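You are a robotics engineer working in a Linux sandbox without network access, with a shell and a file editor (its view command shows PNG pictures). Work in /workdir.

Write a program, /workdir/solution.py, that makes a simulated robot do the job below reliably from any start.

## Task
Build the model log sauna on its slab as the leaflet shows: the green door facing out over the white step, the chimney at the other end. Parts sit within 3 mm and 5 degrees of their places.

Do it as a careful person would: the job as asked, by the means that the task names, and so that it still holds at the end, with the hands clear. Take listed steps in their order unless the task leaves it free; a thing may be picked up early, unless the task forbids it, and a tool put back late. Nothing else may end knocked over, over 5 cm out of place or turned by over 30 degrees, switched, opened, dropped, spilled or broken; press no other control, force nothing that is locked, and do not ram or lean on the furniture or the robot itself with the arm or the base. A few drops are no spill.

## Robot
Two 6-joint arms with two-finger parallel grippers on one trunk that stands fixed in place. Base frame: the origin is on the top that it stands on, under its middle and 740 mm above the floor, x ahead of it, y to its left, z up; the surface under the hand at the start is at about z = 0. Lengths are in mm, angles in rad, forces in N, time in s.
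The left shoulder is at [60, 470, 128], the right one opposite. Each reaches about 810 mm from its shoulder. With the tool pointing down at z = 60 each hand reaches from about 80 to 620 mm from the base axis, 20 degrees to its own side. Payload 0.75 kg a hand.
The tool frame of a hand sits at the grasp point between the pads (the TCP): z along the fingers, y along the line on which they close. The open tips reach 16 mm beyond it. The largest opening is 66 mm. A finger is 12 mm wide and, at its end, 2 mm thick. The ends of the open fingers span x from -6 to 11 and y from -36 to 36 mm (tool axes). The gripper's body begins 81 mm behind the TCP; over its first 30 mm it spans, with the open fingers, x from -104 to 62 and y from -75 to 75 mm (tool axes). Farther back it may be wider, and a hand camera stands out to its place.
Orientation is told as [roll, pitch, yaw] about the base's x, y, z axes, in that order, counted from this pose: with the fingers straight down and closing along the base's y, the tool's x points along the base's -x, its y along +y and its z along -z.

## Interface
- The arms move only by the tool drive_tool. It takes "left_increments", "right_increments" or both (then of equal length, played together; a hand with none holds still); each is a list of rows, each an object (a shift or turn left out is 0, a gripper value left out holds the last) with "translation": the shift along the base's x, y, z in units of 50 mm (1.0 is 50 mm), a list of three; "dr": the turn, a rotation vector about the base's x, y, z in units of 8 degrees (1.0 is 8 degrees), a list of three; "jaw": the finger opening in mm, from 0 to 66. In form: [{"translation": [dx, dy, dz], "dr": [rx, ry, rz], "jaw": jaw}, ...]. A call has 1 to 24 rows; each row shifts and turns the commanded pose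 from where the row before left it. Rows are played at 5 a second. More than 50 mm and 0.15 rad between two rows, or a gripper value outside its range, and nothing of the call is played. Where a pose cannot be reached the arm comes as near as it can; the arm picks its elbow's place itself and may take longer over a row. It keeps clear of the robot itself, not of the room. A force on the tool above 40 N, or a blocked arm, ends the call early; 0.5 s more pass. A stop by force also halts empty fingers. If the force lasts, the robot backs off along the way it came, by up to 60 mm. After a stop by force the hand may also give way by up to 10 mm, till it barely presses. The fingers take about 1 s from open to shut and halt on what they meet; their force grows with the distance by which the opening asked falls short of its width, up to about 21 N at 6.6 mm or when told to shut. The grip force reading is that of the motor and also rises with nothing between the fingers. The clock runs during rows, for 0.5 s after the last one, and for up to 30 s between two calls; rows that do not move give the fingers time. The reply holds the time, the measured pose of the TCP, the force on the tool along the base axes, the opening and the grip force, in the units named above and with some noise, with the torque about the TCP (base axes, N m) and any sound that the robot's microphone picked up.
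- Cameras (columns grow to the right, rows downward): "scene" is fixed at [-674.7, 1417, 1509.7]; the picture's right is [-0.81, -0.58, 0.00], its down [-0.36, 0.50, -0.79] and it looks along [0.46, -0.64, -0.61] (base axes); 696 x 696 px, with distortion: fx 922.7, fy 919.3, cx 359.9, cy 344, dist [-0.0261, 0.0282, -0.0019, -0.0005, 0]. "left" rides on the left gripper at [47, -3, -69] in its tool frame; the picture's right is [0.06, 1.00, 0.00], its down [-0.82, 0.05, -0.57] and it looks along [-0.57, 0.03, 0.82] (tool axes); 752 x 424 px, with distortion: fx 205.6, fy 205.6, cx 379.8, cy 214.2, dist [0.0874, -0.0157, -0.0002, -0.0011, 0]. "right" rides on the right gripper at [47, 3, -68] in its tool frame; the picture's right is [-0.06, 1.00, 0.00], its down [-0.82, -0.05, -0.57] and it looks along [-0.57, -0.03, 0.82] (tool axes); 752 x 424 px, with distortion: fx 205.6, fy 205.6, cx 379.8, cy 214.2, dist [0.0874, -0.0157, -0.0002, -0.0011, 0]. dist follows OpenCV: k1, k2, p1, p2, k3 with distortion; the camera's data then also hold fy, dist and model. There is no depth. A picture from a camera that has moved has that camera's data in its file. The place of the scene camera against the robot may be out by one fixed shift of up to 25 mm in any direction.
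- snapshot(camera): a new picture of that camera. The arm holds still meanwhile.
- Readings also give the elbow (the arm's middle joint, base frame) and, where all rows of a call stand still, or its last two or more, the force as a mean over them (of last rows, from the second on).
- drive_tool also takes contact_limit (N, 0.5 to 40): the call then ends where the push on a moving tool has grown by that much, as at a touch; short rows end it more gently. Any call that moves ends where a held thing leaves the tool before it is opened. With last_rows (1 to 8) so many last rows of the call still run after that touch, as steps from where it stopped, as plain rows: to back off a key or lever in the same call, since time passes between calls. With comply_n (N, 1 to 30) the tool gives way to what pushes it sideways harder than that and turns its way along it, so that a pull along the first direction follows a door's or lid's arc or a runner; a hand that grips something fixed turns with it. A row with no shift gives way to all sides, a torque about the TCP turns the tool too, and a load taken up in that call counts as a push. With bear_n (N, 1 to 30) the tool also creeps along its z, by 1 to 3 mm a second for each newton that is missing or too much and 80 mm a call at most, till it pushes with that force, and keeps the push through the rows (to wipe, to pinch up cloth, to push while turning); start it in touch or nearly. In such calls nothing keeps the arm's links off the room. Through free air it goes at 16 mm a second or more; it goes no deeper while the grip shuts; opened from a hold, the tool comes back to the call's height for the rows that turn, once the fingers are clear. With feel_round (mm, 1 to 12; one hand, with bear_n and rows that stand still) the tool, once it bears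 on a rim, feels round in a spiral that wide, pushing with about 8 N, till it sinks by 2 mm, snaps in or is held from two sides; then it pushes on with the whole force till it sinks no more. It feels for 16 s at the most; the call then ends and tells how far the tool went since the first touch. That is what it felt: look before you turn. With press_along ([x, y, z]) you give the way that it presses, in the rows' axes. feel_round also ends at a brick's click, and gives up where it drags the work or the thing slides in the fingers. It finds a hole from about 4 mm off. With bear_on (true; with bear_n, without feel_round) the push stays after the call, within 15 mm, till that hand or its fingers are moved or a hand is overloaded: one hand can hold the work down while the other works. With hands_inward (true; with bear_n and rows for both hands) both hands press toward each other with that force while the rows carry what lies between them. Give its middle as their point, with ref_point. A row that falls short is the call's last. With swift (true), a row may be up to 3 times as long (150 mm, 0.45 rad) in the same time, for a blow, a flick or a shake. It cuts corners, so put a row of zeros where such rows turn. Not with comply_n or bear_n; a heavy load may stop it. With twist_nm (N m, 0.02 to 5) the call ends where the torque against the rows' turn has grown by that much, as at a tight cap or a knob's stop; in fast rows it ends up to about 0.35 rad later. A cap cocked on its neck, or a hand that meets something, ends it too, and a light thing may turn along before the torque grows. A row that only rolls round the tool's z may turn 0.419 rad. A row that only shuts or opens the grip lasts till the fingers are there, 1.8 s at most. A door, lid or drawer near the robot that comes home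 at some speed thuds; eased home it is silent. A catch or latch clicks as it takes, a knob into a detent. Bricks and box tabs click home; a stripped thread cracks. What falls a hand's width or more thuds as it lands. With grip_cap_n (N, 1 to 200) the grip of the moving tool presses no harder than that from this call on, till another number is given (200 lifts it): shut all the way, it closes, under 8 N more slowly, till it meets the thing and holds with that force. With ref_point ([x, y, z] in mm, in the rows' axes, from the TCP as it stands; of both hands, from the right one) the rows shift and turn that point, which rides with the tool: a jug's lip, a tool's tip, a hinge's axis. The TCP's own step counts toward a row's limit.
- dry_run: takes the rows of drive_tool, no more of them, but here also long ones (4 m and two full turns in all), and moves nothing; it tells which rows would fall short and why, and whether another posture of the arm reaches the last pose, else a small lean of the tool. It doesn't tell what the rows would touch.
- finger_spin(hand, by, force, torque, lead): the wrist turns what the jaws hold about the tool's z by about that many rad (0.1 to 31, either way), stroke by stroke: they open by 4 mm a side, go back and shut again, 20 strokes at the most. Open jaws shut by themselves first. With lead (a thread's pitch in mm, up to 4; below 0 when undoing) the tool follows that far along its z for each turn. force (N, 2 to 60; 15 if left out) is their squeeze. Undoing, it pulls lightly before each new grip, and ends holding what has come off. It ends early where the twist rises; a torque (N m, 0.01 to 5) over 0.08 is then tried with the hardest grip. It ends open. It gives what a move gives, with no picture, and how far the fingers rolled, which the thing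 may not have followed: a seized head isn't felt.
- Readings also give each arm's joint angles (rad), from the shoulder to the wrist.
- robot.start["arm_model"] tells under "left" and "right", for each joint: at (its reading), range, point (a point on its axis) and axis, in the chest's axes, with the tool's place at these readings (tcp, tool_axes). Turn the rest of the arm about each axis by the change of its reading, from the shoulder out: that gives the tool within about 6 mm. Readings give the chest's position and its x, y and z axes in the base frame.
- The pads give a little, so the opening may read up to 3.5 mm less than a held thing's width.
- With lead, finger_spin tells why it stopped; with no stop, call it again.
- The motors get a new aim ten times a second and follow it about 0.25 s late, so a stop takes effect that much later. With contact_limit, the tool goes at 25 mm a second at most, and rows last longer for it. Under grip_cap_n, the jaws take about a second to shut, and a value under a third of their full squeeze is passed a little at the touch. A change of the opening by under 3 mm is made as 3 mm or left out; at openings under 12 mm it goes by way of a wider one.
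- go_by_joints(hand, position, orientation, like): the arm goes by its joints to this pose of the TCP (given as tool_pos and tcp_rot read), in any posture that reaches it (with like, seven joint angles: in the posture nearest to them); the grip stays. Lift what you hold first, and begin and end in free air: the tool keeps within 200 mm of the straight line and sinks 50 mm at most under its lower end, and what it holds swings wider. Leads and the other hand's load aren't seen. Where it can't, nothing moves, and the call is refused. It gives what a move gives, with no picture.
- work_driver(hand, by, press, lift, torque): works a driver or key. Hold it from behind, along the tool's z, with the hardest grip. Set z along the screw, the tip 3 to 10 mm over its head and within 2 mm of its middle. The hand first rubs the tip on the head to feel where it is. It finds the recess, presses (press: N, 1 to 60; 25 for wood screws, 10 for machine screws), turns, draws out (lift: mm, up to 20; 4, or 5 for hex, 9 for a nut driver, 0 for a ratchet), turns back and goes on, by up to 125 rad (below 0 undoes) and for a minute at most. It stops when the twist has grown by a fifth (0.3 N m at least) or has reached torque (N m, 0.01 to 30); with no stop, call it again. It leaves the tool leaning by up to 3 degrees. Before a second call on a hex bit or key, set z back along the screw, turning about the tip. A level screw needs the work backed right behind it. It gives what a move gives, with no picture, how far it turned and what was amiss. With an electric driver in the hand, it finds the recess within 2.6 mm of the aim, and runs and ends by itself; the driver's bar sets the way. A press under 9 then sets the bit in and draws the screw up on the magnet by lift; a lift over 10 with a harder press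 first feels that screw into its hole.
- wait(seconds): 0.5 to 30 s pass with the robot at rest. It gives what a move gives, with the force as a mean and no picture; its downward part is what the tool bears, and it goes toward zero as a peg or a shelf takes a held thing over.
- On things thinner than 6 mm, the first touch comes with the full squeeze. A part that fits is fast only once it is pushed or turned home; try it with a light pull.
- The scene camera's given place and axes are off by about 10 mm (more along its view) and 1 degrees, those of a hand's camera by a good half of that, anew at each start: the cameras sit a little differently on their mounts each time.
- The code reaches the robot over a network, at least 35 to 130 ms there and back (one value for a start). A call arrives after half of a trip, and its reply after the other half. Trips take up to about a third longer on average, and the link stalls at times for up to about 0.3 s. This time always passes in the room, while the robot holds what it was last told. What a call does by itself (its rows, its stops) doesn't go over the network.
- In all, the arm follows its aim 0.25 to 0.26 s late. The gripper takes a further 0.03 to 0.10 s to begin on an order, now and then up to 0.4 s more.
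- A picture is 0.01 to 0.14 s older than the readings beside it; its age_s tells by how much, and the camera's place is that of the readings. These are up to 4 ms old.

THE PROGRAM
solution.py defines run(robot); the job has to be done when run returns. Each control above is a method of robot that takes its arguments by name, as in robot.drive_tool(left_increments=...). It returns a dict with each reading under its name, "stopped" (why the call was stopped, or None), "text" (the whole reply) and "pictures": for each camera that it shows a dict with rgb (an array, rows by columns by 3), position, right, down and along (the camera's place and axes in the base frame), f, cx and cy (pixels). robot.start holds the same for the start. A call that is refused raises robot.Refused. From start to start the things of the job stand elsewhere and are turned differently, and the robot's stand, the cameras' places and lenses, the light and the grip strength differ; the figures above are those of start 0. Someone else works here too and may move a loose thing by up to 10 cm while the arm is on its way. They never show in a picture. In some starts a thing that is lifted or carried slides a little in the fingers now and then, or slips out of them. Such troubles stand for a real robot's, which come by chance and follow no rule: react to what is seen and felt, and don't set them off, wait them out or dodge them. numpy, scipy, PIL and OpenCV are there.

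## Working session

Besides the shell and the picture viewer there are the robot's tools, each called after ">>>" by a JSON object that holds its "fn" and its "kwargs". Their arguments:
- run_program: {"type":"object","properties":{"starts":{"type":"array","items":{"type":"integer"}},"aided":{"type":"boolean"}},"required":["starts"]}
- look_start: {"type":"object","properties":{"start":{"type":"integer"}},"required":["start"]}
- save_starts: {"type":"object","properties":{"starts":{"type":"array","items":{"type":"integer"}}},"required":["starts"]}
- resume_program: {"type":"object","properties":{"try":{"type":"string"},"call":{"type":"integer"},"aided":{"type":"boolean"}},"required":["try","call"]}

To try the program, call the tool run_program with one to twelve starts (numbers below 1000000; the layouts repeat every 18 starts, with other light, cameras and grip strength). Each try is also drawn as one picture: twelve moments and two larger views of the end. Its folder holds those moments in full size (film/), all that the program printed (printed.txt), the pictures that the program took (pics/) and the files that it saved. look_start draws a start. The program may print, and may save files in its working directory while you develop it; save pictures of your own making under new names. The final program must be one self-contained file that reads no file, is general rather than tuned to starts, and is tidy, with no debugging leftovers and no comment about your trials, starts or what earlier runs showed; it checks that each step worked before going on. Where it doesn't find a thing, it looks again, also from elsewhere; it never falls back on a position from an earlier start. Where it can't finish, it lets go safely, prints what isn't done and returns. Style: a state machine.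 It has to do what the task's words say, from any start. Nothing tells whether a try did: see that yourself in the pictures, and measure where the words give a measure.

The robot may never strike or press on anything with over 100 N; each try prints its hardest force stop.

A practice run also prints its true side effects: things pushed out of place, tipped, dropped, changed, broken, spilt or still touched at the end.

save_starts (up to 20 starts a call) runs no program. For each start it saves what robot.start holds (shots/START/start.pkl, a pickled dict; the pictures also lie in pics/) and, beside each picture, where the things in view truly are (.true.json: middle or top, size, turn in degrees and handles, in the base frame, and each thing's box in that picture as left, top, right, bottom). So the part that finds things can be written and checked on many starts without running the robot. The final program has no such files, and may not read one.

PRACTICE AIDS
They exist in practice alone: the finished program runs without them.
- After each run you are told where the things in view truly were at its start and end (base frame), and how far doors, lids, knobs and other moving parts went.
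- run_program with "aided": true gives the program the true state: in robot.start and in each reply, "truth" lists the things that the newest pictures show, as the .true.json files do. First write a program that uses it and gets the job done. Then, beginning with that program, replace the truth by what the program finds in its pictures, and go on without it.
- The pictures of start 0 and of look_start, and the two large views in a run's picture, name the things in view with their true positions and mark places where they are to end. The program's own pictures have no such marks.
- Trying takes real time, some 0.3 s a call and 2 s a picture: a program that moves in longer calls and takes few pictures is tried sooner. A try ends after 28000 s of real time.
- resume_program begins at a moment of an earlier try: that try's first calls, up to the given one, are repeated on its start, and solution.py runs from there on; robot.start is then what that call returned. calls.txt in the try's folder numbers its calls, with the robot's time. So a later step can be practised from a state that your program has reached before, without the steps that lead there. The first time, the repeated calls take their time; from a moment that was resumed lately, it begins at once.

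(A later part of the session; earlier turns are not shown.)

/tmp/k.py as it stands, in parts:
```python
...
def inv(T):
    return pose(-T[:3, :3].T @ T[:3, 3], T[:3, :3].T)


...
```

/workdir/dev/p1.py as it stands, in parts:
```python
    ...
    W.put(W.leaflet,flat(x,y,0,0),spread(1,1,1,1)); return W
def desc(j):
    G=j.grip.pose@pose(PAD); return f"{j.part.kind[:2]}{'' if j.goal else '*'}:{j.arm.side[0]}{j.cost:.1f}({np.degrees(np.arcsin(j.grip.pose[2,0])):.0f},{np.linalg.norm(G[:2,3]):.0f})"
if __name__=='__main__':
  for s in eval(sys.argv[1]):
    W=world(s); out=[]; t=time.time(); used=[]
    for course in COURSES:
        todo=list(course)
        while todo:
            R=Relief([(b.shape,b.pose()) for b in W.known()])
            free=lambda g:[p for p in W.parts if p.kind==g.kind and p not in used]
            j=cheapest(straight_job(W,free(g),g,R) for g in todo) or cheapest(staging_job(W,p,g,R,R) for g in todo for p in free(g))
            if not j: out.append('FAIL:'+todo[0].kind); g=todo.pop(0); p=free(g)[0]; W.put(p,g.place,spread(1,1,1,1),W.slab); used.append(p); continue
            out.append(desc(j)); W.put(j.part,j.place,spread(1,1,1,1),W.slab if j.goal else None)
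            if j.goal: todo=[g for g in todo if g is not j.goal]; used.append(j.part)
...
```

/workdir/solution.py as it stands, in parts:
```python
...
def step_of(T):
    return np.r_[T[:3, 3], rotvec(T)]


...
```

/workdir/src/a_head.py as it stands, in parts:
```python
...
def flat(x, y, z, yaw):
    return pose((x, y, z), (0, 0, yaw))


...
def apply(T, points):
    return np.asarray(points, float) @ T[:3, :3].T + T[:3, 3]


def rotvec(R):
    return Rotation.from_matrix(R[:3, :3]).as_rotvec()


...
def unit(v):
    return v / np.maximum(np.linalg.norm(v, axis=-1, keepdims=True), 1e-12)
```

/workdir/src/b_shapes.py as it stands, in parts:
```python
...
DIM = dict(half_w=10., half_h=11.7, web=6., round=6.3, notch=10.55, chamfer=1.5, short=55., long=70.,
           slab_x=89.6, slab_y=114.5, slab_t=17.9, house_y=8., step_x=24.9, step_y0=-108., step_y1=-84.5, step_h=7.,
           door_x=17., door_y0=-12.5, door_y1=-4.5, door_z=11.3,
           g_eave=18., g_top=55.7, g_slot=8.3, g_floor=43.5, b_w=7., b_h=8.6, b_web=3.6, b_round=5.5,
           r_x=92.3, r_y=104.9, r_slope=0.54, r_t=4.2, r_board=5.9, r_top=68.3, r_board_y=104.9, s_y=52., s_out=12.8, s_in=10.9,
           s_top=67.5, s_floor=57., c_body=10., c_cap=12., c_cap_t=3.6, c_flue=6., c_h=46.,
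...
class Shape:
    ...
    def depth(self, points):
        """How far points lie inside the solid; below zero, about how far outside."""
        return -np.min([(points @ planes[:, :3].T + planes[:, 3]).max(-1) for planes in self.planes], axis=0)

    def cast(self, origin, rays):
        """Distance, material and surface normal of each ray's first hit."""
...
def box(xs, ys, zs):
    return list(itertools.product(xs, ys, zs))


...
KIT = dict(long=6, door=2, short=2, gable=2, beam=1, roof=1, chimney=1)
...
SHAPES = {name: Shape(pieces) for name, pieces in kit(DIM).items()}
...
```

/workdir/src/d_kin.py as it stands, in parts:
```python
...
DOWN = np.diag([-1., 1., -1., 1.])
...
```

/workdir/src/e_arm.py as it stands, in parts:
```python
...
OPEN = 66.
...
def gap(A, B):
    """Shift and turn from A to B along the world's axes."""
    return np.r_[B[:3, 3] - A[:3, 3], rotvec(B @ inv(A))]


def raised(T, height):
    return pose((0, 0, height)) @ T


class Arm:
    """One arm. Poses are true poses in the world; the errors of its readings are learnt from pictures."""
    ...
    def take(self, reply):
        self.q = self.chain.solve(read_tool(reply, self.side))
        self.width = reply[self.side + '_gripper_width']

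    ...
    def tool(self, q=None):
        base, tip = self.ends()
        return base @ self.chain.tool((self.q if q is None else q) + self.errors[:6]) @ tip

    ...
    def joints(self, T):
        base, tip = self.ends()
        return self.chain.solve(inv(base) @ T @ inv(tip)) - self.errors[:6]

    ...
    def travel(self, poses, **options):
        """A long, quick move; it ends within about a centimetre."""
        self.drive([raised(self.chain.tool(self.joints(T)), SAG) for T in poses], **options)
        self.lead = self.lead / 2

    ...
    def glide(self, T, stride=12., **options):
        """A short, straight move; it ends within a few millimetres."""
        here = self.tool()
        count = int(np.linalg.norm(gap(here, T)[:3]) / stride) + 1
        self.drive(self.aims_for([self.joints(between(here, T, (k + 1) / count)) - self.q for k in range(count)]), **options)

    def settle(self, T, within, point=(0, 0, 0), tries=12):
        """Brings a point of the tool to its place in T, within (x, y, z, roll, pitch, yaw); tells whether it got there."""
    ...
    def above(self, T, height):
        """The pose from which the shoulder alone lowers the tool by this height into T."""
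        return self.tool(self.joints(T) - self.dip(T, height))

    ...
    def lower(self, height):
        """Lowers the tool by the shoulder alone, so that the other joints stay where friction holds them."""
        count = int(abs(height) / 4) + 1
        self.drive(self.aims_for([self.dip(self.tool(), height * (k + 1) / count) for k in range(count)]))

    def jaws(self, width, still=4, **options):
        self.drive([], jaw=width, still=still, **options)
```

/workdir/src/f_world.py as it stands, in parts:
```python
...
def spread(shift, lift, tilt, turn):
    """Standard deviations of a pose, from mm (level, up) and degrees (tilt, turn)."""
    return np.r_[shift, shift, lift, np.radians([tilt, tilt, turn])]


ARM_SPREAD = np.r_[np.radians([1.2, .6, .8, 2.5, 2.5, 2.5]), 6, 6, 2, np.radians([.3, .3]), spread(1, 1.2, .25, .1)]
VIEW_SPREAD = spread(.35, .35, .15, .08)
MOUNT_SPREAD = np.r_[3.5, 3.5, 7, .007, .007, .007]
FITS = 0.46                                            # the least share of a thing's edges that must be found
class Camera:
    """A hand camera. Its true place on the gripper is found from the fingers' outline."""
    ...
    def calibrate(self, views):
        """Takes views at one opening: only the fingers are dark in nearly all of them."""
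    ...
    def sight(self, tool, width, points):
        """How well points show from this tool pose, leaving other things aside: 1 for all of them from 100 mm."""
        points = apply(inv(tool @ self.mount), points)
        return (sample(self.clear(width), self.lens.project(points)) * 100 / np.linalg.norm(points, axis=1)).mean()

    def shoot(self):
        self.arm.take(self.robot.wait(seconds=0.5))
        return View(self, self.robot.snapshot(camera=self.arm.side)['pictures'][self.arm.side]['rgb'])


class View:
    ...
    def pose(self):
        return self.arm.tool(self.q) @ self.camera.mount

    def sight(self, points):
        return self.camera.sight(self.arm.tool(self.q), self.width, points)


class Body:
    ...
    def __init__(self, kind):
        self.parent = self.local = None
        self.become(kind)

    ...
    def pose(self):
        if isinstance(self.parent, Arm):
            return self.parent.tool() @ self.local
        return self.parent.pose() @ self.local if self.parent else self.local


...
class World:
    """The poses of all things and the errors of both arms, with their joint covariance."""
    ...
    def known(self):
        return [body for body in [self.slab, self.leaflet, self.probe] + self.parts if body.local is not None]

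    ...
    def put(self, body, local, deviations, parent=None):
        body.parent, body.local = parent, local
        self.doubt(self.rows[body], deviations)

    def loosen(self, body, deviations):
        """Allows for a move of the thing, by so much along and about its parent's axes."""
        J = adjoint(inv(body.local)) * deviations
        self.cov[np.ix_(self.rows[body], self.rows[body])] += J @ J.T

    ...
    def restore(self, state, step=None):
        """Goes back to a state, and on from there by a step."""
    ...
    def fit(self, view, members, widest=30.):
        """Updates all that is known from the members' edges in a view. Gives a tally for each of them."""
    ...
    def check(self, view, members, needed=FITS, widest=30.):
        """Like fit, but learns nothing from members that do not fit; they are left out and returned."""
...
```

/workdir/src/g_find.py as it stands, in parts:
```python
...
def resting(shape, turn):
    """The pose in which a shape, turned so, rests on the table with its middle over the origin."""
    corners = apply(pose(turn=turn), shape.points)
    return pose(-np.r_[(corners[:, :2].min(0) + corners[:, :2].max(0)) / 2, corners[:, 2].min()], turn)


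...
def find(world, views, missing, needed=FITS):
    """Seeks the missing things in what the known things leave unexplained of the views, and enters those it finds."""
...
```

View /workdir/shots/13/pics/000_scene.png

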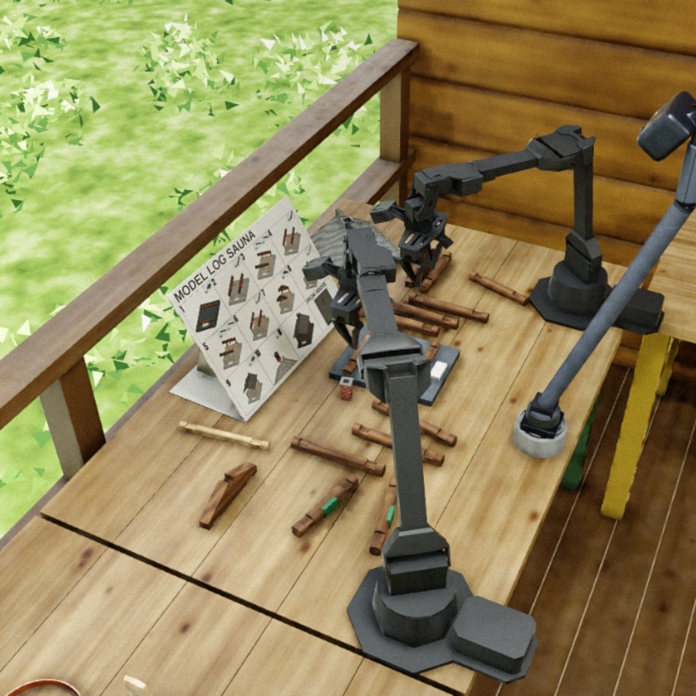

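```bash
cd /workdir && export OMP_NUM_THREADS=1 OPENBLAS_NUM_THREADS=1 && cat > src/h_plan.py <<'E'


# ---------------------------------------------------------------- the leaflet's steps

class Goal:
    """A part's place in the slab's frame, where the step lies toward -y."""

    def __init__(self, kind, x, y, z, yaw=0):
        self.kind, self.place = kind, flat(x, y + DIM['house_y'], z, np.radians(yaw))


COURSES = [[Goal('long', -55, 0, 30, 90), Goal('long', 55, 0, 30, 90)],
           [Goal('door', 0, -70, 42), Goal('short', 0, 70, 42)],
           [Goal('long', -55, 0, 54, 90), Goal('long', 55, 0, 54, 90)],
           [Goal('door', 0, -70, 66), Goal('short', 0, 70, 66)],
           [Goal('long', -55, 0, 78, 90), Goal('long', 55, 0, 78, 90)],
           [Goal('gable', 0, -70, 78.3), Goal('gable', 0, 70, 78.3)],
           [Goal('beam', 0, 0, 125.4, 90)],
           [Goal('roof', 0, 0, 88)],
           [Goal('chimney', 0, 52, 145)]]
LEVEL = {goal: level for level, course in enumerate(COURSES) for goal in course}
TURNS = dict(long=2, short=2, door=1, gable=2, beam=2, roof=1, chimney=4)                  # how many turns look alike
SINKS = dict(long=5.7, short=5.7, door=5.7, gable=5.7, beam=13., roof=16., chimney=10.5)   # how far a part sinks into its seat


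def alike(kind, T):
    """The poses that look the same as T for a kind of part."""
    return [T @ flat(0, 0, 0, 2 * np.pi * k / TURNS[kind]) for k in range(TURNS[kind])]


# ---------------------------------------------------------------- grips and room

PAD = np.array([3., 0, 8])                             # the middle of the pads, in the tool's frame
JAW_ROOM = 18.                                         # how much wider than a part the jaws open
HOVER = 40.                                            # the height over a grip or a seat at which the tool arrives
BODY = np.array(box(np.linspace(-40, 62, 7), np.linspace(-75, 75, 9), (-81, -130))
                + box((-104, -85, -60), np.linspace(-35, 35, 5), (-81, -130)) + box((-45, 0, 45), (-45, 0, 45), (-170, -210))
                + box([64], (-21, 0, 21), [-57]) + box([77], (-21, 0, 21), [-76]))


def fingers(width):
    """Points on the fingers at an opening, in the tool's frame."""
    points = np.linspace(box((-2, 3, 8), (0, 1.5), [15.7]), box((-26, -2, 22), (6, 31), [-50]), 16).reshape(-1, 3)
    return np.vstack([(points + (0, width / 2, 0)) * (1, s, 1) for s in (-1, 1)])


class Grip:
    """A way to hold a shape: the pads close along the y of a frame on it, and the tool leans about that line."""

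    def __init__(self, shape, frame, lean, cost):
        left, right = (100 - shape.cast(apply(frame, (0, 100 * s, 0)), -s * frame[None, :3, 1])[0][0] for s in (-1, 1))
        self.width, self.opening = left + right, min(left + right + JAW_ROOM, OPEN)
        self.frame = frame @ pose((0, (right - left) / 2, 0))
        self.pose = self.frame @ pose(turn=(0, lean, 0)) @ DOWN @ pose(-PAD)
        self.cost, self.fingers = cost + (lean / 0.5) ** 2, fingers(self.opening)
        self.possible = shape.depth(apply(self.pose, fingers(self.width))).max() < 0.5 and shape.depth(apply(self.pose, BODY)).max() < -8

    def rolled(self, angle):
        """The tool's pose on the part, leaning sideways; the part lines up with the pads as it is lifted."""
        return self.frame @ pose(turn=(angle, 0, 0)) @ inv(self.frame) @ self.pose


def grips_of(kind, height, offsets, turns=(0, 180), lever=30):
    frames = [(flat(0, 0, height, np.radians(turn)) @ pose((offset, 0, 0)), (offset / lever) ** 2) for turn in turns for offset in offsets]
    grips = [Grip(SHAPES[kind], frame, lean, cost) for frame, cost in frames for lean in np.radians(np.arange(-45, 46, 7.5))]
    return [grip for grip in grips if grip.possible]


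ALONG = (-30, -15, 0, 15, 30)
GRIPS = dict(long=grips_of('long', 0.5, ALONG), short=grips_of('short', 0.5, ALONG), door=grips_of('door', 0.5, (-31, -8, 0, 8, 31)),
             gable=grips_of('gable', 33, ALONG), beam=grips_of('beam', 3, ALONG),
             roof=grips_of('roof', 62, (-24, -12, 0, 12, 24), (90, 270), 15), chimney=grips_of('chimney', 25, [0], (0, 90, 180, 270)))


class Relief:
    """How high things reach over each cell of the table."""

    def __init__(self, scene):
        field = np.where((GRID[..., 0] > 790) | (abs(GRID[..., 1]) > 690), 400., 0)
        for middle, radius, height in ROBOT_FEET:
            field[np.linalg.norm(GRID - middle, axis=-1) < radius] = height
        sky = np.array([0, 0, 1e6])
        for shape, T in scene:
            corners = apply(T, shape.points)[:, :2]
            under = ((GRID > corners.min(0)) & (GRID < corners.max(0))).all(-1)
            rays = np.c_[GRID[under], np.zeros(under.sum())] - sky
            field[under] = np.maximum(field[under], sky[2] * (1 - shape.cast(apply(inv(T), sky), rays @ T[:3, :3])[0]))
        self.field, self.widened = field.astype(np.float32), {}

    def around(self, points, margin):
        """The greatest height within a margin around each point."""
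        if margin not in self.widened:
            size = 2 * round(margin / CELL) + 1
            self.widened[margin] = cv2.dilate(self.field, cv2.getStructuringElement(cv2.MORPH_ELLIPSE, (size, size)))
        cells = ((points[:, :2] - GRID[0, 0]) / CELL).round().astype(int).clip(0, np.array(GRID.shape[:2]) - 1)
        return self.widened[margin][cells[:, 0], cells[:, 1]]

    def room(self, points, margin):
        return (points[:, 2] - self.around(points, margin)).min()


def effort(arm, tool, grip, relief):
    """The cost of coming down to a tool pose with a grip's opening; infinite where it cannot be done."""
    if arm.chain.slack(tool) < -20:
        return np.inf
    tips, body = apply(tool, grip.fingers), apply(tool, BODY)
    if relief.room(tips, 2.5) < 1 or relief.room(body, 7.5) < 7:
        return np.inf
    slack, q = arm.slack(raised(tool, HOVER)), arm.joints(raised(tool, HOVER / 2))
    if slack < 6 or (q < arm.chain.limits[:, 0] + 0.08).any() or (q > arm.chain.limits[:, 1] - 0.08).any():
        return np.inf
    return (25 / slack) ** 2 + (relief.room(tips, 5) < 1) + 2 * (relief.room(body, 15) < 15)


def route(arm, target, points, relief):
    """Poses on the way to a target. The joints turn evenly, and the tool rises wherever its points would come near something."""
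    here, turn = arm.tool(), arm.joints(target) - arm.q
    count = 2 * int(max(abs(turn).max() / 0.11, np.linalg.norm(gap(here, target)[:3]) / 28)) + 3
    path = np.array([arm.tool(arm.q + share * turn) for share in np.linspace(0, 1, count)])
    path[:, 2, 3] = np.linspace(here[2, 3], target[2, 3], count)
    apart = abs(np.arange(count) - np.arange(count)[:, None])
    for _ in range(3):
        lift = np.array([np.clip(15 - relief.room(apply(T, points), 12.5), 0, 120) for T in path])
        path[:, 2, 3] += (lift - 8 * (apart - 1).clip(0)).max(1)
        for T in path:
            T[:2, 3] += unit(arm.chain.shoulder[:2] - T[:2, 3]) * 1.1 * max(0, 5 - arm.chain.slack(T), 5 - arm.slack(T))
    return list(path[::2]) + [target]


# ---------------------------------------------------------------- choosing the next move

# The pick is the tool's pose on the part. The place is in the slab's frame if there is a goal, else on the table.
Job = namedtuple('Job', 'cost arm part grip pick goal place')
Hold = namedtuple('Hold', 'cost arm grip pose')
EASY, DETOUR = 4.5, 2.                                 # a cost that is always accepted, and the extra cost of a move by way of the table
SPOTS = np.array(list(itertools.product(range(140, 581, 40), range(-520, 521, 40))))


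def cheapest(choices):
    return min((choice for choice in choices if choice and np.isfinite(choice.cost)), key=lambda choice: choice.cost, default=None)


class Planner:
    def __init__(self, world):
        self.world, self.foreseen = world, {}

    def open_goals(self):
        return [goal for goal in LEVEL if all(part.goal is not goal for part in self.world.parts)]

    def loose(self, kind=None):
        return [part for part in self.world.parts if part.local is not None and not part.goal and kind in (None, part.kind)]

    def relief(self, without=None):
        return Relief([(body.shape, body.pose()) for body in self.world.known() if body is not without])

    def future(self, goal):
        """The relief as it will be when a goal's turn comes."""
        world, later = self.world, {other.kind for other in LEVEL if LEVEL[other] >= LEVEL[goal]}
        staying = [body for body in world.known() if body.kind in later | {'slab', 'leaflet'}]
        built = [(SHAPES[other.kind], world.slab.pose() @ other.place) for other in LEVEL if LEVEL[other] < LEVEL[goal]]
        return Relief([(body.shape, body.pose()) for body in staying] + built)

    def pick(self, arm, T, grip, relief):
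        """The best way to take a part at this pose with this grip."""
        straight = Hold(effort(arm, T @ grip.pose, grip, relief), arm, grip, grip.pose)
        if not -50 < arm.chain.slack(T @ grip.pose) < 35:
            return straight
        poses = [(grip.rolled(angle), 1 + 100 * angle ** 2) for angle in (-0.22, -0.12, 0.12, 0.22)]
        return min([straight] + [Hold(cost + effort(arm, T @ G, grip, relief), arm, grip, G) for G, cost in poses], key=lambda hold: hold.cost)

    def picks(self, part, relief):
        holds = [self.pick(arm, part.pose(), grip, relief) for arm in self.world.arms for grip in GRIPS[part.kind]]
        return sorted((hold for hold in holds if np.isfinite(hold.cost)), key=lambda hold: hold.cost + hold.grip.cost)

    def seatings(self, goal, relief):
        """The ways to hold a part at its goal, the best first."""
        holds = [Hold(grip.cost + effort(arm, T @ grip.pose, grip, relief), arm, grip, T)
                 for T in alike(goal.kind, self.world.slab.pose() @ goal.place) for arm in self.world.arms for grip in GRIPS[goal.kind]]
        return sorted((hold for hold in holds if np.isfinite(hold.cost)), key=lambda hold: hold.cost)

    def straight(self, parts, goal, relief):
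        """The best way to take one of the parts to a goal in one move."""
        best = None
        for cost, arm, grip, T in self.seatings(goal, relief):
            for part in parts if not best or cost < best.cost else ():
                pick = self.pick(arm, part.pose(), grip, relief)
                swing = abs(arm.joints(part.pose() @ pick.pose) - arm.joints(T @ grip.pose)).sum()
                best = cheapest([best, Job(cost + 0.7 * pick.cost + 0.25 * swing, arm, part, grip, pick.pose, goal, inv(self.world.slab.pose()) @ T)])
        return best

    def spots(self, part, reliefs):
        """Free places on the table for a part, the nearest first."""
        rest = resting(part.shape, (0, 0, 0))
        for spot in SPOTS[np.linalg.norm(SPOTS - part.pose()[:2, 3], axis=1).argsort()]:
            for yaw in np.radians(np.arange(0, 360, 30)):
                T = flat(*spot, 0, yaw) @ rest
                if all(relief.around(apply(T, part.shape.wires), 35).max() < 1 for relief in reliefs):
                    yield T

    def staged(self, part, relief):
        """The best way to set a part down on the table where it will be easy to take to its goal."""
        goal = next(goal for goal in self.open_goals() if goal.kind == part.kind)
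        later, jobs = self.future(goal), []
        picks, seatings = self.picks(part, relief)[:24], self.seatings(goal, later)[:12]
        for T in self.spots(part, (relief, later)) if picks else ():
            onward = min((cost + 0.7 * effort(arm, T @ grip.pose, grip, later) for cost, arm, grip, _ in seatings), default=np.inf)
            if np.isfinite(onward):
                jobs.append(cheapest(Job(DETOUR + onward + 0.5 * (grip.cost + cost + effort(arm, T @ grip.pose, grip, relief)),
                                         arm, part, grip, G, None, T) for cost, arm, grip, G in picks))
            if sum(job is not None for job in jobs) > 60:
                break
        return cheapest(jobs)

    def cleared(self, part, relief):
        """The best way to move aside a neighbour that keeps the fingers from a part."""
        near = [other for other in self.loose() if other is not part and np.linalg.norm(gap(other.pose(), part.pose())[:2]) < 200]
        return cheapest(self.staged(other, relief) for other in near if self.picks(part, self.relief(without=other)))

    def early(self, goal, relief):
        """A move that takes the part for a late goal out of where the growing house would hem it in."""
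        for part in self.loose(goal.kind):
            if np.linalg.norm(self.foreseen.get(part, np.inf) - part.pose()[:3, 3]) > 10:
                self.foreseen[part] = part.pose()[:3, 3]
                job = self.straight([part], goal, self.future(goal))
                if not job or job.cost > EASY:
                    job = cheapest([job, self.staged(part, relief)])
                    return job if job and not job.goal else None

    def next_job(self):
        relief, goals = self.relief(), self.open_goals()
        now = [goal for goal in goals if LEVEL[goal] == LEVEL[goals[0]]]
        for goal in goals[len(now):]:
            job = KIT[goal.kind] == 1 and self.early(goal, relief)
            if job:
                return job
        job = cheapest(self.straight(self.loose(goal.kind), goal, relief) for goal in now)
        if job and job.cost < EASY:
            return job
        parts = {part for goal in now for part in self.loose(goal.kind)}
        return cheapest([job] + [self.staged(part, relief) for part in parts]) or cheapest(self.cleared(part, relief) for part in parts)
E
python - <<'E'
s=open('/workdir/src/f_world.py').read()
s=s.replace("self.parent = self.local = None\n","self.parent = self.local = self.goal = None\n").replace("VIEW_SPREAD = spread(.35, .35, .15, .08)","VIEW_SPREAD = spread(.6, .6, .2, .15)")
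open('/workdir/src/f_world.py','w').write(s)
s=open('/workdir/dev/p1.py').read()
s=s[:s.index("def desc")]+'''def desc(j):
    G=j.grip.pose@pose(PAD); r=np.degrees(np.linalg.norm(rotvec(inv(j.pick)@j.grip.pose)))
    return f"{j.part.kind[:2]}{'' if j.goal else '*'}:{j.arm.side[0]}{j.cost:.1f}({np.degrees(np.arcsin(j.grip.pose[2,0])):.0f},{np.linalg.norm(G[:2,3]):.0f}{f',R{r:.0f}' if r>1 else ''})"+('' if j.goal else str(j.place[:2,3].round()))
if __name__=='__main__':
  for s in eval(sys.argv[1]):
    W=world(s); out=[]; t=time.time(); P=Planner(W)
    while P.open_goals() and len(out)<22:
        j=P.next_job()
        if not j: out.append('FAIL:'+P.open_goals()[0].kind); break
        if j.cost>2 or not j.goal: out.append(desc(j))
        W.put(j.part,j.place,spread(1,1,1,1),W.slab if j.goal else None); j.part.goal=j.goal
    print(s,round(time.time()-t),*out,flush=True)
'''
open('/workdir/dev/p1.py','w').write(s)
E
python dev/p1.py 'range(9)' > /tmp/a.txt 2>&1 & python dev/p1.py 'range(9,18)' >/tmp/b.txt 2>&1; wait; cat /tmp/a.txt /tmp/b.txt
```

```text
{'long': 112, 'short': 120, 'door': 111, 'gable': 128, 'beam': 122, 'roof': 120, 'chimney': 52}
0 24 ch:l2.8(22,0)
1 25 be:l2.8(-7,0) ro:r3.3(22,0)
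2 21 sh:r2.1(15,0) be:l2.3(-22,0) ro:r3.2(7,0) ch:l3.1(30,0)
3 21 do:l2.5(0,1) ga:l2.0(22,0) be:l3.2(-22,15) ch:l2.2(38,0)
4 18 ga:l2.2(30,0) be:l4.1(22,0) ch:l2.2(30,0)
5 18 ga:l2.6(30,0) be:l2.0(22,15) ch:l2.5(38,0)
6 23 sh:r2.8(22,15) do:l2.9(15,8) do:l3.2(22,1) sh:r3.3(30,0)
7 22 ch*:l3.5(7,0)[340. 320.] sh:r2.0(22,0) be:l3.2(-30,15) ro:r2.4(-22,0) ch:l2.3(30,0)
8 24 sh:r2.0(22,0) be:l2.2(-7,15)
{'long': 112, 'short': 120, 'door': 111, 'gable': 128, 'beam': 122, 'roof': 120, 'chimney': 52}
9 30 ga:l2.2(22,15) be:l2.0(22,0) ro*:r5.5(22,0,R7)[ 380. -480.] ro:r2.5(15,0) ch:l2.7(-30,0)
10 28 ch*:l2.6(22,0)[140. 160.] lo:r4.4(38,15) ro:r3.4(30,0)
11 22
12 25 ch*:r4.7(38,0)[ 460. -240.] do:l2.5(-15,31) ga:l3.0(30,15) be:l2.2(22,15)
13 33 be*:l2.7(22,15)[ 140. -120.] ga*:r2.1(0,0)[ 260. -440.] lo*:l2.2(0,0)[180.  40.] ga:l3.4(38,15) ch:l3.9(-45,0)
14 19 ro:r3.0(15,0) ch:l2.2(-22,0)
15 22 sh:r2.9(-22,15) do:l3.5(22,8) sh:r3.5(30,0) do:l3.9(30,8) ro:r4.0(7,12)
16 23 ch:l2.0(30,0)
17 26 be:l2.3(0,0) ro*:r3.1(15,0)[ 340. -440.]
```

```bash
cd /workdir && cat > src/i_main.py <<'E'


# ---------------------------------------------------------------- the state machine

def looking(x, y, z, yaw=0, pitch=0):
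    return flat(x, y, z, np.radians(yaw)) @ pose(turn=(0, -np.radians(pitch), 0)) @ DOWN


# Where the left hand goes to see its half of the table (x, y, z, yaw, pitch), and where it waits; the right hand mirrors it.
SURVEY = np.array([(260, 40, 260, 0, 0), (290, 90, 170, -90, 0), (260, 0, 170, 90, 0), (400, 110, 220, 0, 0), (500, 260, 250, 0, 0),
                   (540, 470, 260, 0, 10), (350, 360, 270, 0, 0), (330, 520, 260, -90, 0), (190, 400, 260, 0, -10), (140, 200, 260, 0, -10)])
PARKED = (230, 470, 250, 0, 0)
ON_TABLE = spread(3, .1, .2, 1.5)                      # how far a part may lie from where it was last seen
ON_HOUSE = spread(.3, .1, .1, .1)
IN_HAND = np.r_[1.5, .5, 1.5, np.radians([1, 2, .7])]  # how far it may have shifted in the fingers, in the tool's frame
SLID = np.r_[8, 1, 5, np.radians([2, 10, 2])]
ALIGNED = np.array([.7, .7, 2, .02, .02, .008])
TRIES = 8                                              # setbacks allowed for one step of the leaflet


def mirrored(arm, view):
    return looking(*view * np.array([1, arm.sign, 1, arm.sign, 1]))


class Builder:
    """Each state does one step, checks it and returns the next state."""

    def __init__(self, robot):
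        self.robot, self.arms = robot, [Arm(robot, side) for side in ('left', 'right')]
        self.cameras = {arm: Camera(robot, arm) for arm in self.arms}
        self.world = World(self.arms)
        self.planner = Planner(self.world)
        self.arm, self.job, self.lost, self.setbacks = self.arms[0], None, {}, 0

    def run(self):
        state = self.survey
        while state:
            try:
                state = state()
            except (Stopped, self.robot.Refused):
                state = self.recover

    # ---- helpers

    def held(self):
        return next((part for part in self.world.parts if part.parent is self.arm), None)

    def go(self, target, jaw=None):
        arm, part = self.arm, self.held()
        points = np.vstack([BODY, fingers(max(arm.width, jaw or 0))] + ([apply(part.local, part.shape.wires)] if part else []))
        arm.travel(route(arm, target, points, self.planner.relief(without=part)), jaw=jaw, still=1)

    def use(self, arm):
        """Changes to an arm; the other one gets out of its way."""
        if arm is not self.arm:
            self.go(mirrored(self.arm, PARKED))
            self.arm = arm

    def shoot_from(self, target):
        room = self.planner.relief().room(apply(target, np.vstack([BODY, fingers(OPEN)])), 15)
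        self.go(raised(target, max(0, 25 - room)), OPEN)
        return self.cameras[self.arm].shoot()

    def visible(self, view, bodies, least=0.15):
        return [body for body in bodies if body.local is not None and view.sight(apply(body.pose(), body.shape.wires)) > least]

    def house(self):
        return [self.world.slab] + [part for part in self.world.parts if part.goal]

    def forget(self, part):
        self.lost[part] = part.pose()
        part.parent = part.local = part.goal = None

    def setback(self, state):
        self.setbacks += 1
        return state if self.setbacks <= TRIES else self.finish

    def seat_pose(self):
        """Where the held part is to come to rest. On the house it follows most of what the parts below it are off."""
        job = self.job
        if not job.goal:
            return job.place
        below = [part for part in self.world.parts if part.goal and LEVEL[part.goal] == LEVEL[job.goal] - 1]
        off = np.mean([gap(part.goal.place, part.local)[:3] for part in below] or [np.zeros(3)], axis=0)
        return self.world.slab.pose() @ pose(off * (0.7, 0.7, 0)) @ job.place

    def watch_load(self):
        """Takes a picture to learn how the held part lies against the hand and the house; tells whether it was seen."""
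        world, part, view = self.world, self.held(), self.cameras[self.arm].shoot()
        members = self.visible(view, self.house(), 0.05) + [part]
        state, fits = world.state(), []
        for doubt in (IN_HAND, SLID):
            world.restore(state)
            world.loosen(part, doubt)
            fits.append((world.fit(view, members)[part].score, world.state()))
            if fits[0][0] > 0.7:
                break
        score, best = max(fits, key=lambda fit: fit[0] + 0.05 * (fit is fits[0]))
        world.restore(best if score > FITS else state)
        return score > FITS

    # ---- states

    def survey(self):
        """Looks over the whole table, learns the arms' errors from the slab and finds the parts."""
        world, views = self.world, []
        for self.arm in self.arms:
            self.go(mirrored(self.arm, PARKED))
        for arm in self.arms:
            self.use(arm)
            own = [self.shoot_from(mirrored(arm, view)) for view in SURVEY]
            self.cameras[arm].calibrate(own)
            views += own
        for view in views:
            if world.slab.local is None:
                find(world, [view], [world.slab], 0.8)
        if world.slab.local is None:
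            return self.setback(self.survey)
        for view in views:
            world.check(view, [world.slab], 0.7, 40)
        find(world, views, [world.leaflet] + world.parts)
        for arm in self.arms:
            world.doubt(world.rows[arm][:-6], ARM_SPREAD / 3)
        for body in world.known():
            world.loosen(body, ON_TABLE)
        for view in views:
            world.check(view, self.visible(view, [world.slab] + world.parts))
        find(world, views, [body for body in [world.leaflet] + world.parts if body.local is None])
        return self.choose

    def search(self):
        """Looks for lost parts from around where they were last seen, and then over the whole table."""
        world, views = self.world, []
        for T in list(self.lost.values()):
            self.use(max(self.arms, key=lambda arm: arm.sign * T[1, 3]))
            heading = np.arctan2(*(T[:2, 3] - self.arm.chain.shoulder[:2])[::-1])
            for turn in (0, -70, 70):
                target = pose(T[:3, 3] * (1, 1, 0)) @ looking(0, 0, 190, np.degrees(heading) + turn, 10) @ pose((20, 0, 0))
                target[:2, 3] -= np.array([np.cos(heading), np.sin(heading)]) * max(0, 25 - self.arm.slack(target)) * 1.2
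                views.append(self.shoot_from(target))
                self.review(views[-1])
            find(world, views, [part for part in world.parts if part.local is None])
            if all(part.local is not None for part in world.parts):
                break
        else:
            for arm in self.arms:
                self.use(arm)
                for view in SURVEY:
                    views.append(self.shoot_from(mirrored(arm, view)))
                    self.review(views[-1])
            find(world, views, [part for part in world.parts if part.local is None])
        self.lost = {}
        return self.setback(self.choose)

    def review(self, view):
        """Fits all that a view shows well, and forgets loose parts that are not there any more."""
        loose = self.visible(view, self.planner.loose(), 0.25)
        for part in loose:
            self.world.loosen(part, ON_TABLE)
        for body in self.world.check(view, self.visible(view, self.house()) + loose):
            if body in loose:
                self.forget(body)

    def choose(self):
        if not self.planner.open_goals():
            return self.finish
        if any(part.local is None for part in self.world.parts):
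            return self.search
        self.job = self.planner.next_job()
        return self.approach if self.job else self.finish

    def approach(self):
        """Goes over the part and makes sure that it still lies there."""
        job = self.job
        before = job.part.pose()
        self.use(job.arm)
        self.go(raised(before @ job.pick, HOVER), job.grip.opening)
        self.review(self.cameras[self.arm].shoot())
        if self.lost:
            return self.search
        return self.grip if np.linalg.norm(gap(before, job.part.pose())[:3]) < 10 else self.choose

    def grip(self):
        arm, job = self.arm, self.job
        target = job.part.pose() @ job.pick
        arm.glide(target)
        if gap(target, arm.tool())[2] > 7:
            return self.recover
        arm.settle(target, np.array([1.5, 1.5, 1.5, .03, .03, .03]), PAD, tries=4)
        arm.jaws(0)
        if not job.grip.width - 5 < arm.width < job.grip.width + 3:
            arm.jaws(job.grip.opening)
            return self.recover
        slip = (inv(job.grip.frame) @ inv(job.part.pose()) @ arm.tool() @ pose(PAD))[:3, 3] * (1, 0, 1)
        local = inv(pose(job.grip.frame[:3, :3] @ slip) @ job.grip.pose)
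        job.part.goal = None
        self.world.put(job.part, local, np.zeros(6), arm)
        self.world.loosen(job.part, IN_HAND)
        return self.lift

    def lift(self):
        self.arm.glide(raised(self.arm.tool(), HOVER))
        return self.carry if self.watch_load() else self.recover

    def carry(self):
        self.go(raised(self.seat_pose() @ inv(self.job.part.local), HOVER))
        return self.align

    def align(self):
        """Brings the part to just over its seat, till a picture shows it there."""
        arm, part = self.arm, self.job.part
        within = ALIGNED * (1 if self.job.goal else 4)
        for _ in range(6):
            if not self.watch_load():
                return self.recover
            target = arm.above(self.seat_pose() @ inv(part.local), SINKS[part.kind] + 3.5)
            miss = gap(part.pose(), target @ part.local)
            if (abs(miss) < 1.3 * within).all():
                return self.seat
            if miss[2] < -10:
                arm.glide(raised(target, 2))
            arm.settle(target, within, part.local[:3, 3])
        return self.seat

    def seat(self):
        """Lowers the part till it is at its height or rests on something."""
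        arm, part = self.arm, self.job.part
        for _ in range(3):
            height = gap(self.seat_pose(), part.pose())[2]
            if height < 0.5:
                break
            arm.lower(height + 0.5)
        if self.job.goal and self.watch_load() and not self.seated(part.pose()):
            arm.glide(raised(arm.tool(), SINKS[part.kind] + 6))
            return self.setback(self.align)
        return self.release

    def seated(self, T):
        """Whether a part at this pose is down in the seat of the job."""
        miss = step_of(inv(self.seat_pose()) @ T)
        return (abs(miss) < np.r_[2.5, 2.5, 2.2, np.radians([4, 2, 2])]).all()

    def release(self):
        arm, job, world = self.arm, self.job, self.world
        parent = world.slab if job.goal else None
        world.put(job.part, job.place, spread(1.5, 1.5, 1.5, 1) if job.goal else ON_TABLE, parent)
        arm.jaws(job.grip.opening)
        arm.glide(raised(arm.tool(), HOVER))
        return self.verify

    def verify(self):
        """Looks whether the part has come to rest in its place."""
        job, world, view = self.job, self.world, self.cameras[self.arm].shoot()
        members = self.visible(view, self.house(), 0.05) + [job.part]
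        state = world.state()
        if world.fit(view, members)[job.part].score < FITS:
            world.restore(state)
            self.forget(job.part)
            return self.search
        if job.goal:
            if not self.seated(job.part.pose()):
                return self.setback(self.choose)
            world.restore(state)
            world.put(job.part, job.place, spread(.8, .3, .3, .4), world.slab)
            world.fit(view, members)
            job.part.goal, self.setbacks = job.goal, 0
        return self.choose

    def recover(self):
        """After a stop or a failed check: backs off upward and finds out whether the part is still in the hand."""
        arm, part = self.arm, self.held()
        if self.setback(self.recover) == self.finish:
            return self.finish
        arm.take(self.robot.wait(seconds=1))
        if part and arm.width < self.job.grip.width - 5:
            self.forget(part)
            arm.glide(raised(arm.tool(), HOVER))
            return self.search
        arm.glide(raised(arm.tool(), 25))
        return self.carry if part else self.choose

    def finish(self):
        for self.arm in self.arms:
            self.go(mirrored(self.arm, PARKED))
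        missing = [goal.kind for goal in self.planner.open_goals()]
        print('Not placed: ' + ', '.join(missing) if missing else 'The sauna is built.')


def run(robot):
    Builder(robot).run()
E
sed -i 's/def jaws(self, width, still=4, \*\*options):/def jaws(self, width):/; s/self.drive(\[\], jaw=width, still=still, \*\*options)/self.drive([], jaw=width, still=2)/' src/e_arm.py
cat > dev/tail.py <<'E'


# ================= dev tail
import pickle, time as _time, traceback, os
np.set_printoptions(precision=1, suppress=True, linewidth=220)
LOG = open('log.txt', 'w'); REC = []; NOW = dict(t=0., calls=0, pics=0, state='', b=None, cpu=_time.process_time())
U = np.r_[1, 1, 1, [57.3] * 3]
def say(*a): print(f"[{NOW['calls']:4d} {NOW['t']:6.1f}]", *a, file=LOG, flush=True)
def name(b): W = NOW['b'].world; return b.kind[:2] + (str(W.parts.index(b)) if b in W.parts else '')
def dump(W):
    bodies = [W.slab, W.leaflet] + W.parts; goals = list(LEVEL)
    return dict(errors=[a.errors.copy() for a in W.arms], lead=[a.lead for a in W.arms], aim=[a.aim for a in W.arms], cov=W.cov.astype(np.float32), mounts=[c.mount for c in NOW['b'].cameras.values()],
                bodies=[(None if b.parent is None else 'slab' if b.parent is W.slab else b.parent.side, b.local, goals.index(b.goal) if b.goal else None) for b in bodies])
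class Spy:
    def __init__(s, r): s.r, s.start, s.Refused = r, r.start, r.Refused
    def __getattr__(s, k):
        def f(**kw):
            try: o = getattr(s.r, k)(**kw)
            except s.r.Refused as e: say('REFUSED', k, e); raise
            NOW['calls'] += 1; NOW['t'] = o.get('t', NOW['t'])
            if o.get('stopped'): say('STOPPED', o['stopped'], '|', o['text'][:700].replace('\n', ' '))
            else:
                odd = [l for l in o['text'].split('\n') if any(w in l.lower() for w in ('sound', 'thud', 'click', 'short', 'hear', 'crack'))]
                if odd: say('NOTE', ' '.join(odd)[:300])
            if o.get('truth'): NOW['truth'] = o['truth']
            return o
        return f
def _wrap(cls, k, after):
    f = getattr(cls, k)
    def g(self, *a, **kw):
        o = f(self, *a, **kw); after(self, o, *a, **kw); return o
    g.__name__ = k; setattr(cls, k, g)
def _shot(cam, v):
    v.n = len(REC); REC.append(dict(side=v.arm.side, q=v.q, width=v.width, state=NOW['state'], call=NOW['calls'], world=dump(NOW['b'].world), truth=NOW.get('truth')))
    cv2.imwrite(f'v{v.n:03d}.png', v.rgb[..., ::-1])
_wrap(Camera, 'shoot', _shot)
def _fit(W, t, v, members, *a):
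    if W.probe in members or NOW['state'] == 'survey': return
    say(f'  fit v{v.n}', ' '.join(f"{name(b)}:{x.score:.2f}/{x.seen:.0f}" for b, x in t.items()), 'view', v.arm.errors[17:] * U)
    o = W.outline; im = cv2.resize((255 * (v.rgb / 255.) ** .8).astype(np.uint8), None, fx=2, fy=2, interpolation=cv2.INTER_CUBIC)
    for p, w, m in zip(o.pixel, o.weight / o.worth, o.miss):
        cv2.circle(im, tuple(np.round(((p + .5) * 2 - .5) * 16).astype(int).tolist()), 20, (0, 255, 0) if w > .5 and abs(m) < 2 else (0, 255, 255) if w > 0 and abs(m) < 2 else (255, 0, 0), -1, cv2.LINE_8, 4)
    cv2.imwrite(f'o{v.n:03d}.jpg', im[..., ::-1])
_wrap(World, 'fit', _fit)
def _load(b, o):
    p = b.held(); say('  load', o, 'in hand', step_of(inv(p.local @ b.job.grip.pose)) * U, 'to seat', step_of(inv(b.seat_pose()) @ p.pose()) * U if NOW['state'] != 'lift' else '', 'w', b.arm.width)
_wrap(Builder, 'watch_load', _load)
_wrap(Arm, 'settle', lambda a, o, T, within, point=(0, 0, 0), **k: say('  settle', o, gap(T @ pose(point), a.tool() @ pose(point)) * U, 'slack', round(a.slack(T))))
_wrap(Arm, 'glide', lambda a, o, T, **k: say('  glide', gap(T, a.tool()) * U))
_wrap(Arm, 'lower', lambda a, o, h: say('  lower', round(h, 1), step_of(inv(NOW['b'].seat_pose()) @ NOW['b'].job.part.pose()) * U))
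_wrap(Arm, 'jaws', lambda a, o, w: say('  jaws', round(w), a.width))
_wrap(Builder, 'go', lambda b, o, T, *a: say('  go', b.arm.side, T[:3, 3], gap(T, b.arm.tool()) * U))
_wrap(Builder, 'forget', lambda b, o, p: say('  FORGET', name(p), b.lost[p][:3, 3]))
_wrap(Builder, 'seated', lambda b, o, T: say('  seated', o, step_of(inv(b.seat_pose()) @ T) * U))
def _job(P, j):
    if j: G = j.grip.pose @ pose(PAD); say('JOB', name(j.part), j.arm.side, f'cost {j.cost:.1f} lean {np.degrees(np.arcsin(j.grip.pose[2, 0])):.0f} at', G[:3, 3], 'from', j.part.pose()[:3, 3], 'to', 'goal' if j.goal else 'table', j.place[:3, 3])
_wrap(Planner, 'next_job', _job)
EVENTS = []
def _state(k):
    f = getattr(Builder, k)
    def g(self):
        NOW['state'] = k; NOW['b'] = self; say(k.upper())
        if k in ('recover', 'search'): EVENTS.append(f"{k}@{NOW['calls']}")
        if k == 'choose': pickle.dump(dump(self.world), open(f"w{NOW['calls']:04d}.pkl", 'wb'))
        o = f(self)
        if k in ('survey', 'search'):
            for b in [self.world.slab, self.world.leaflet] + self.world.parts:
                if k == 'survey' or not b.goal: say('   ', name(b), 'MISSING' if b.local is None else (b.pose()[:3, 3], np.degrees(rotvec(b.pose()))))
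            for a in self.arms: say('   ', np.degrees(a.errors[:6]), a.errors[6:9])
        return o
    g.__name__ = k; setattr(Builder, k, g)
for _k in STATES: _state(_k)
def run(robot):
    t0 = _time.time(); b = NOW['b'] = Builder(Spy(robot)); pickle.dump(robot.start, open('start.pkl', 'wb'))
    try: MAIN(b)
    except Exception: traceback.print_exc(file=LOG); print(traceback.format_exc()[-900:])
    finally:
        pickle.dump(REC, open('rec.pkl', 'wb'))
        for p in b.world.parts:
            if p.goal: say('END', name(p), gap(p.goal.place, p.local)[:3], p.pose()[:3, 3])
        print(f"real {_time.time() - t0:.0f} cpu {_time.process_time() - NOW['cpu']:.0f} sim {NOW['t']:.0f} calls {NOW['calls']} pics {len(REC)}", *EVENTS)
STATES_DONE = True
E
python - <<'E'
s=open('/workdir/dev/tail.py').read()
s=s.replace("for _k in STATES:","for _k in 'survey search choose approach grip lift carry align seat release verify recover finish'.split():").replace("STATES_DONE = True\n","def MAIN(b): b.run()\n")
open('/workdir/dev/tail.py','w').write(s)
E
cat > dev/build.sh <<'E'
#!/bin/sh
cd /workdir; cat src/*.py dev/tail.py "$@" > solution.py; python -c "import ast;ast.parse(open('solution.py').read())"
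E
chmod +x dev/build.sh; dev/build.sh; ls runs/011_start37 runs/011_start37/pics | head -30; df -h /workdir | tail -1; grep -n "outline = outline" src/f_world.py
```

```text
runs/011_start37:
calls.txt
errors.pkl
film
film.png
log.txt
pics
printed.txt
snaps.pkl
solution.py
start.pkl
steps.pkl

runs/011_start37/pics:
000_left.json
000_left.png
000_right.json
000_right.png
000_scene.json
000_scene.png
006_left.json
006_left.png
010_left.json
010_left.png
015_left.json
015_left.png
019_left.json
019_left.png
022_left.json
022_left.png
/dev/vda        252G  2.8G   79G   4% /
190:        self.outline = outline
```

>>> {"fn": "run_program", "kwargs": {"starts": [16]}}

```text
start 16: the program ran to its end; ended at 588 s after 539 calls; force stops 0; side effects: model long0b is still touched; picture: runs/013_start16/film.png
truly, at the start (base frame, mm): slate slab middle [220.0, -51.0, 15.0], turned -107.0 degrees; long log middle [250.0, 101.0, 12.0], turned 3.0 degrees; long log middle [277.0, -199.0, 12.0], turned -1.0 degrees; door log middle [154.0, 333.0, 12.0], turned 77.0 degrees; short log middle [226.0, -537.0, 12.0], turned -101.0 degrees; long log middle [277.0, 166.0, 12.0], turned 0.0 degrees; long log middle [260.0, -254.0, 12.0], turned 6.0 degrees; door log middle [244.0, 352.0, 12.0], turned -91.0 degrees; short log middle [341.0, -466.0, 12.0], turned -67.0 degrees; long log middle [269.0, 215.0, 12.0], turned -2.0 degrees; long log middle [283.0, -303.0, 12.0], turned 3.0 degrees; gable middle [376.0, 372.0, 28.0], turned -91.0 degrees; gable middle [521.0, -517.0, 28.0], turned -129.0 degrees; ridge beam middle [540.0, 359.0, 9.0], turned 28.0 degrees; model roof middle [513.0, -330.0, 34.0], turned -86.0 degrees; model chimney middle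 [409.0, 116.0, 23.0], turned 148.0 degrees
truly, at the end (base frame, mm): slate slab middle [220.0, -50.0, 15.0], turned -107.0 degrees; long log middle [250.0, 101.0, 12.0], turned 3.0 degrees; long log middle [232.0, -467.0, 258.0], turned 0.0 degrees; door log middle [154.0, 333.0, 12.0], turned 77.0 degrees; short log middle [226.0, -537.0, 12.0], turned -101.0 degrees; long log middle [277.0, 166.0, 12.0], turned 0.0 degrees; long log middle [260.0, -254.0, 12.0], turned 6.0 degrees; door log middle [244.0, 352.0, 12.0], turned -91.0 degrees; short log middle [341.0, -466.0, 12.0], turned -67.0 degrees; long log middle [269.0, 215.0, 12.0], turned -2.0 degrees; long log middle [283.0, -303.0, 12.0], turned 3.0 degrees; gable middle [376.0, 372.0, 28.0], turned -91.0 degrees; gable middle [521.0, -517.0, 28.0], turned -129.0 degrees; ridge beam middle [540.0, 359.0, 9.0], turned 28.0 degrees; model roof middle [513.0, -330.0, 34.0], turned -86.0 degrees; model chimney middle [409.0, 116.0, 23.0], turned 148.0 degrees
Not placed: long, long, door, short, long, long, door, short, long, long, gable, gable, beam, roof, chimney
real 1169 cpu 101 sim 588 calls 539 pics 67
```

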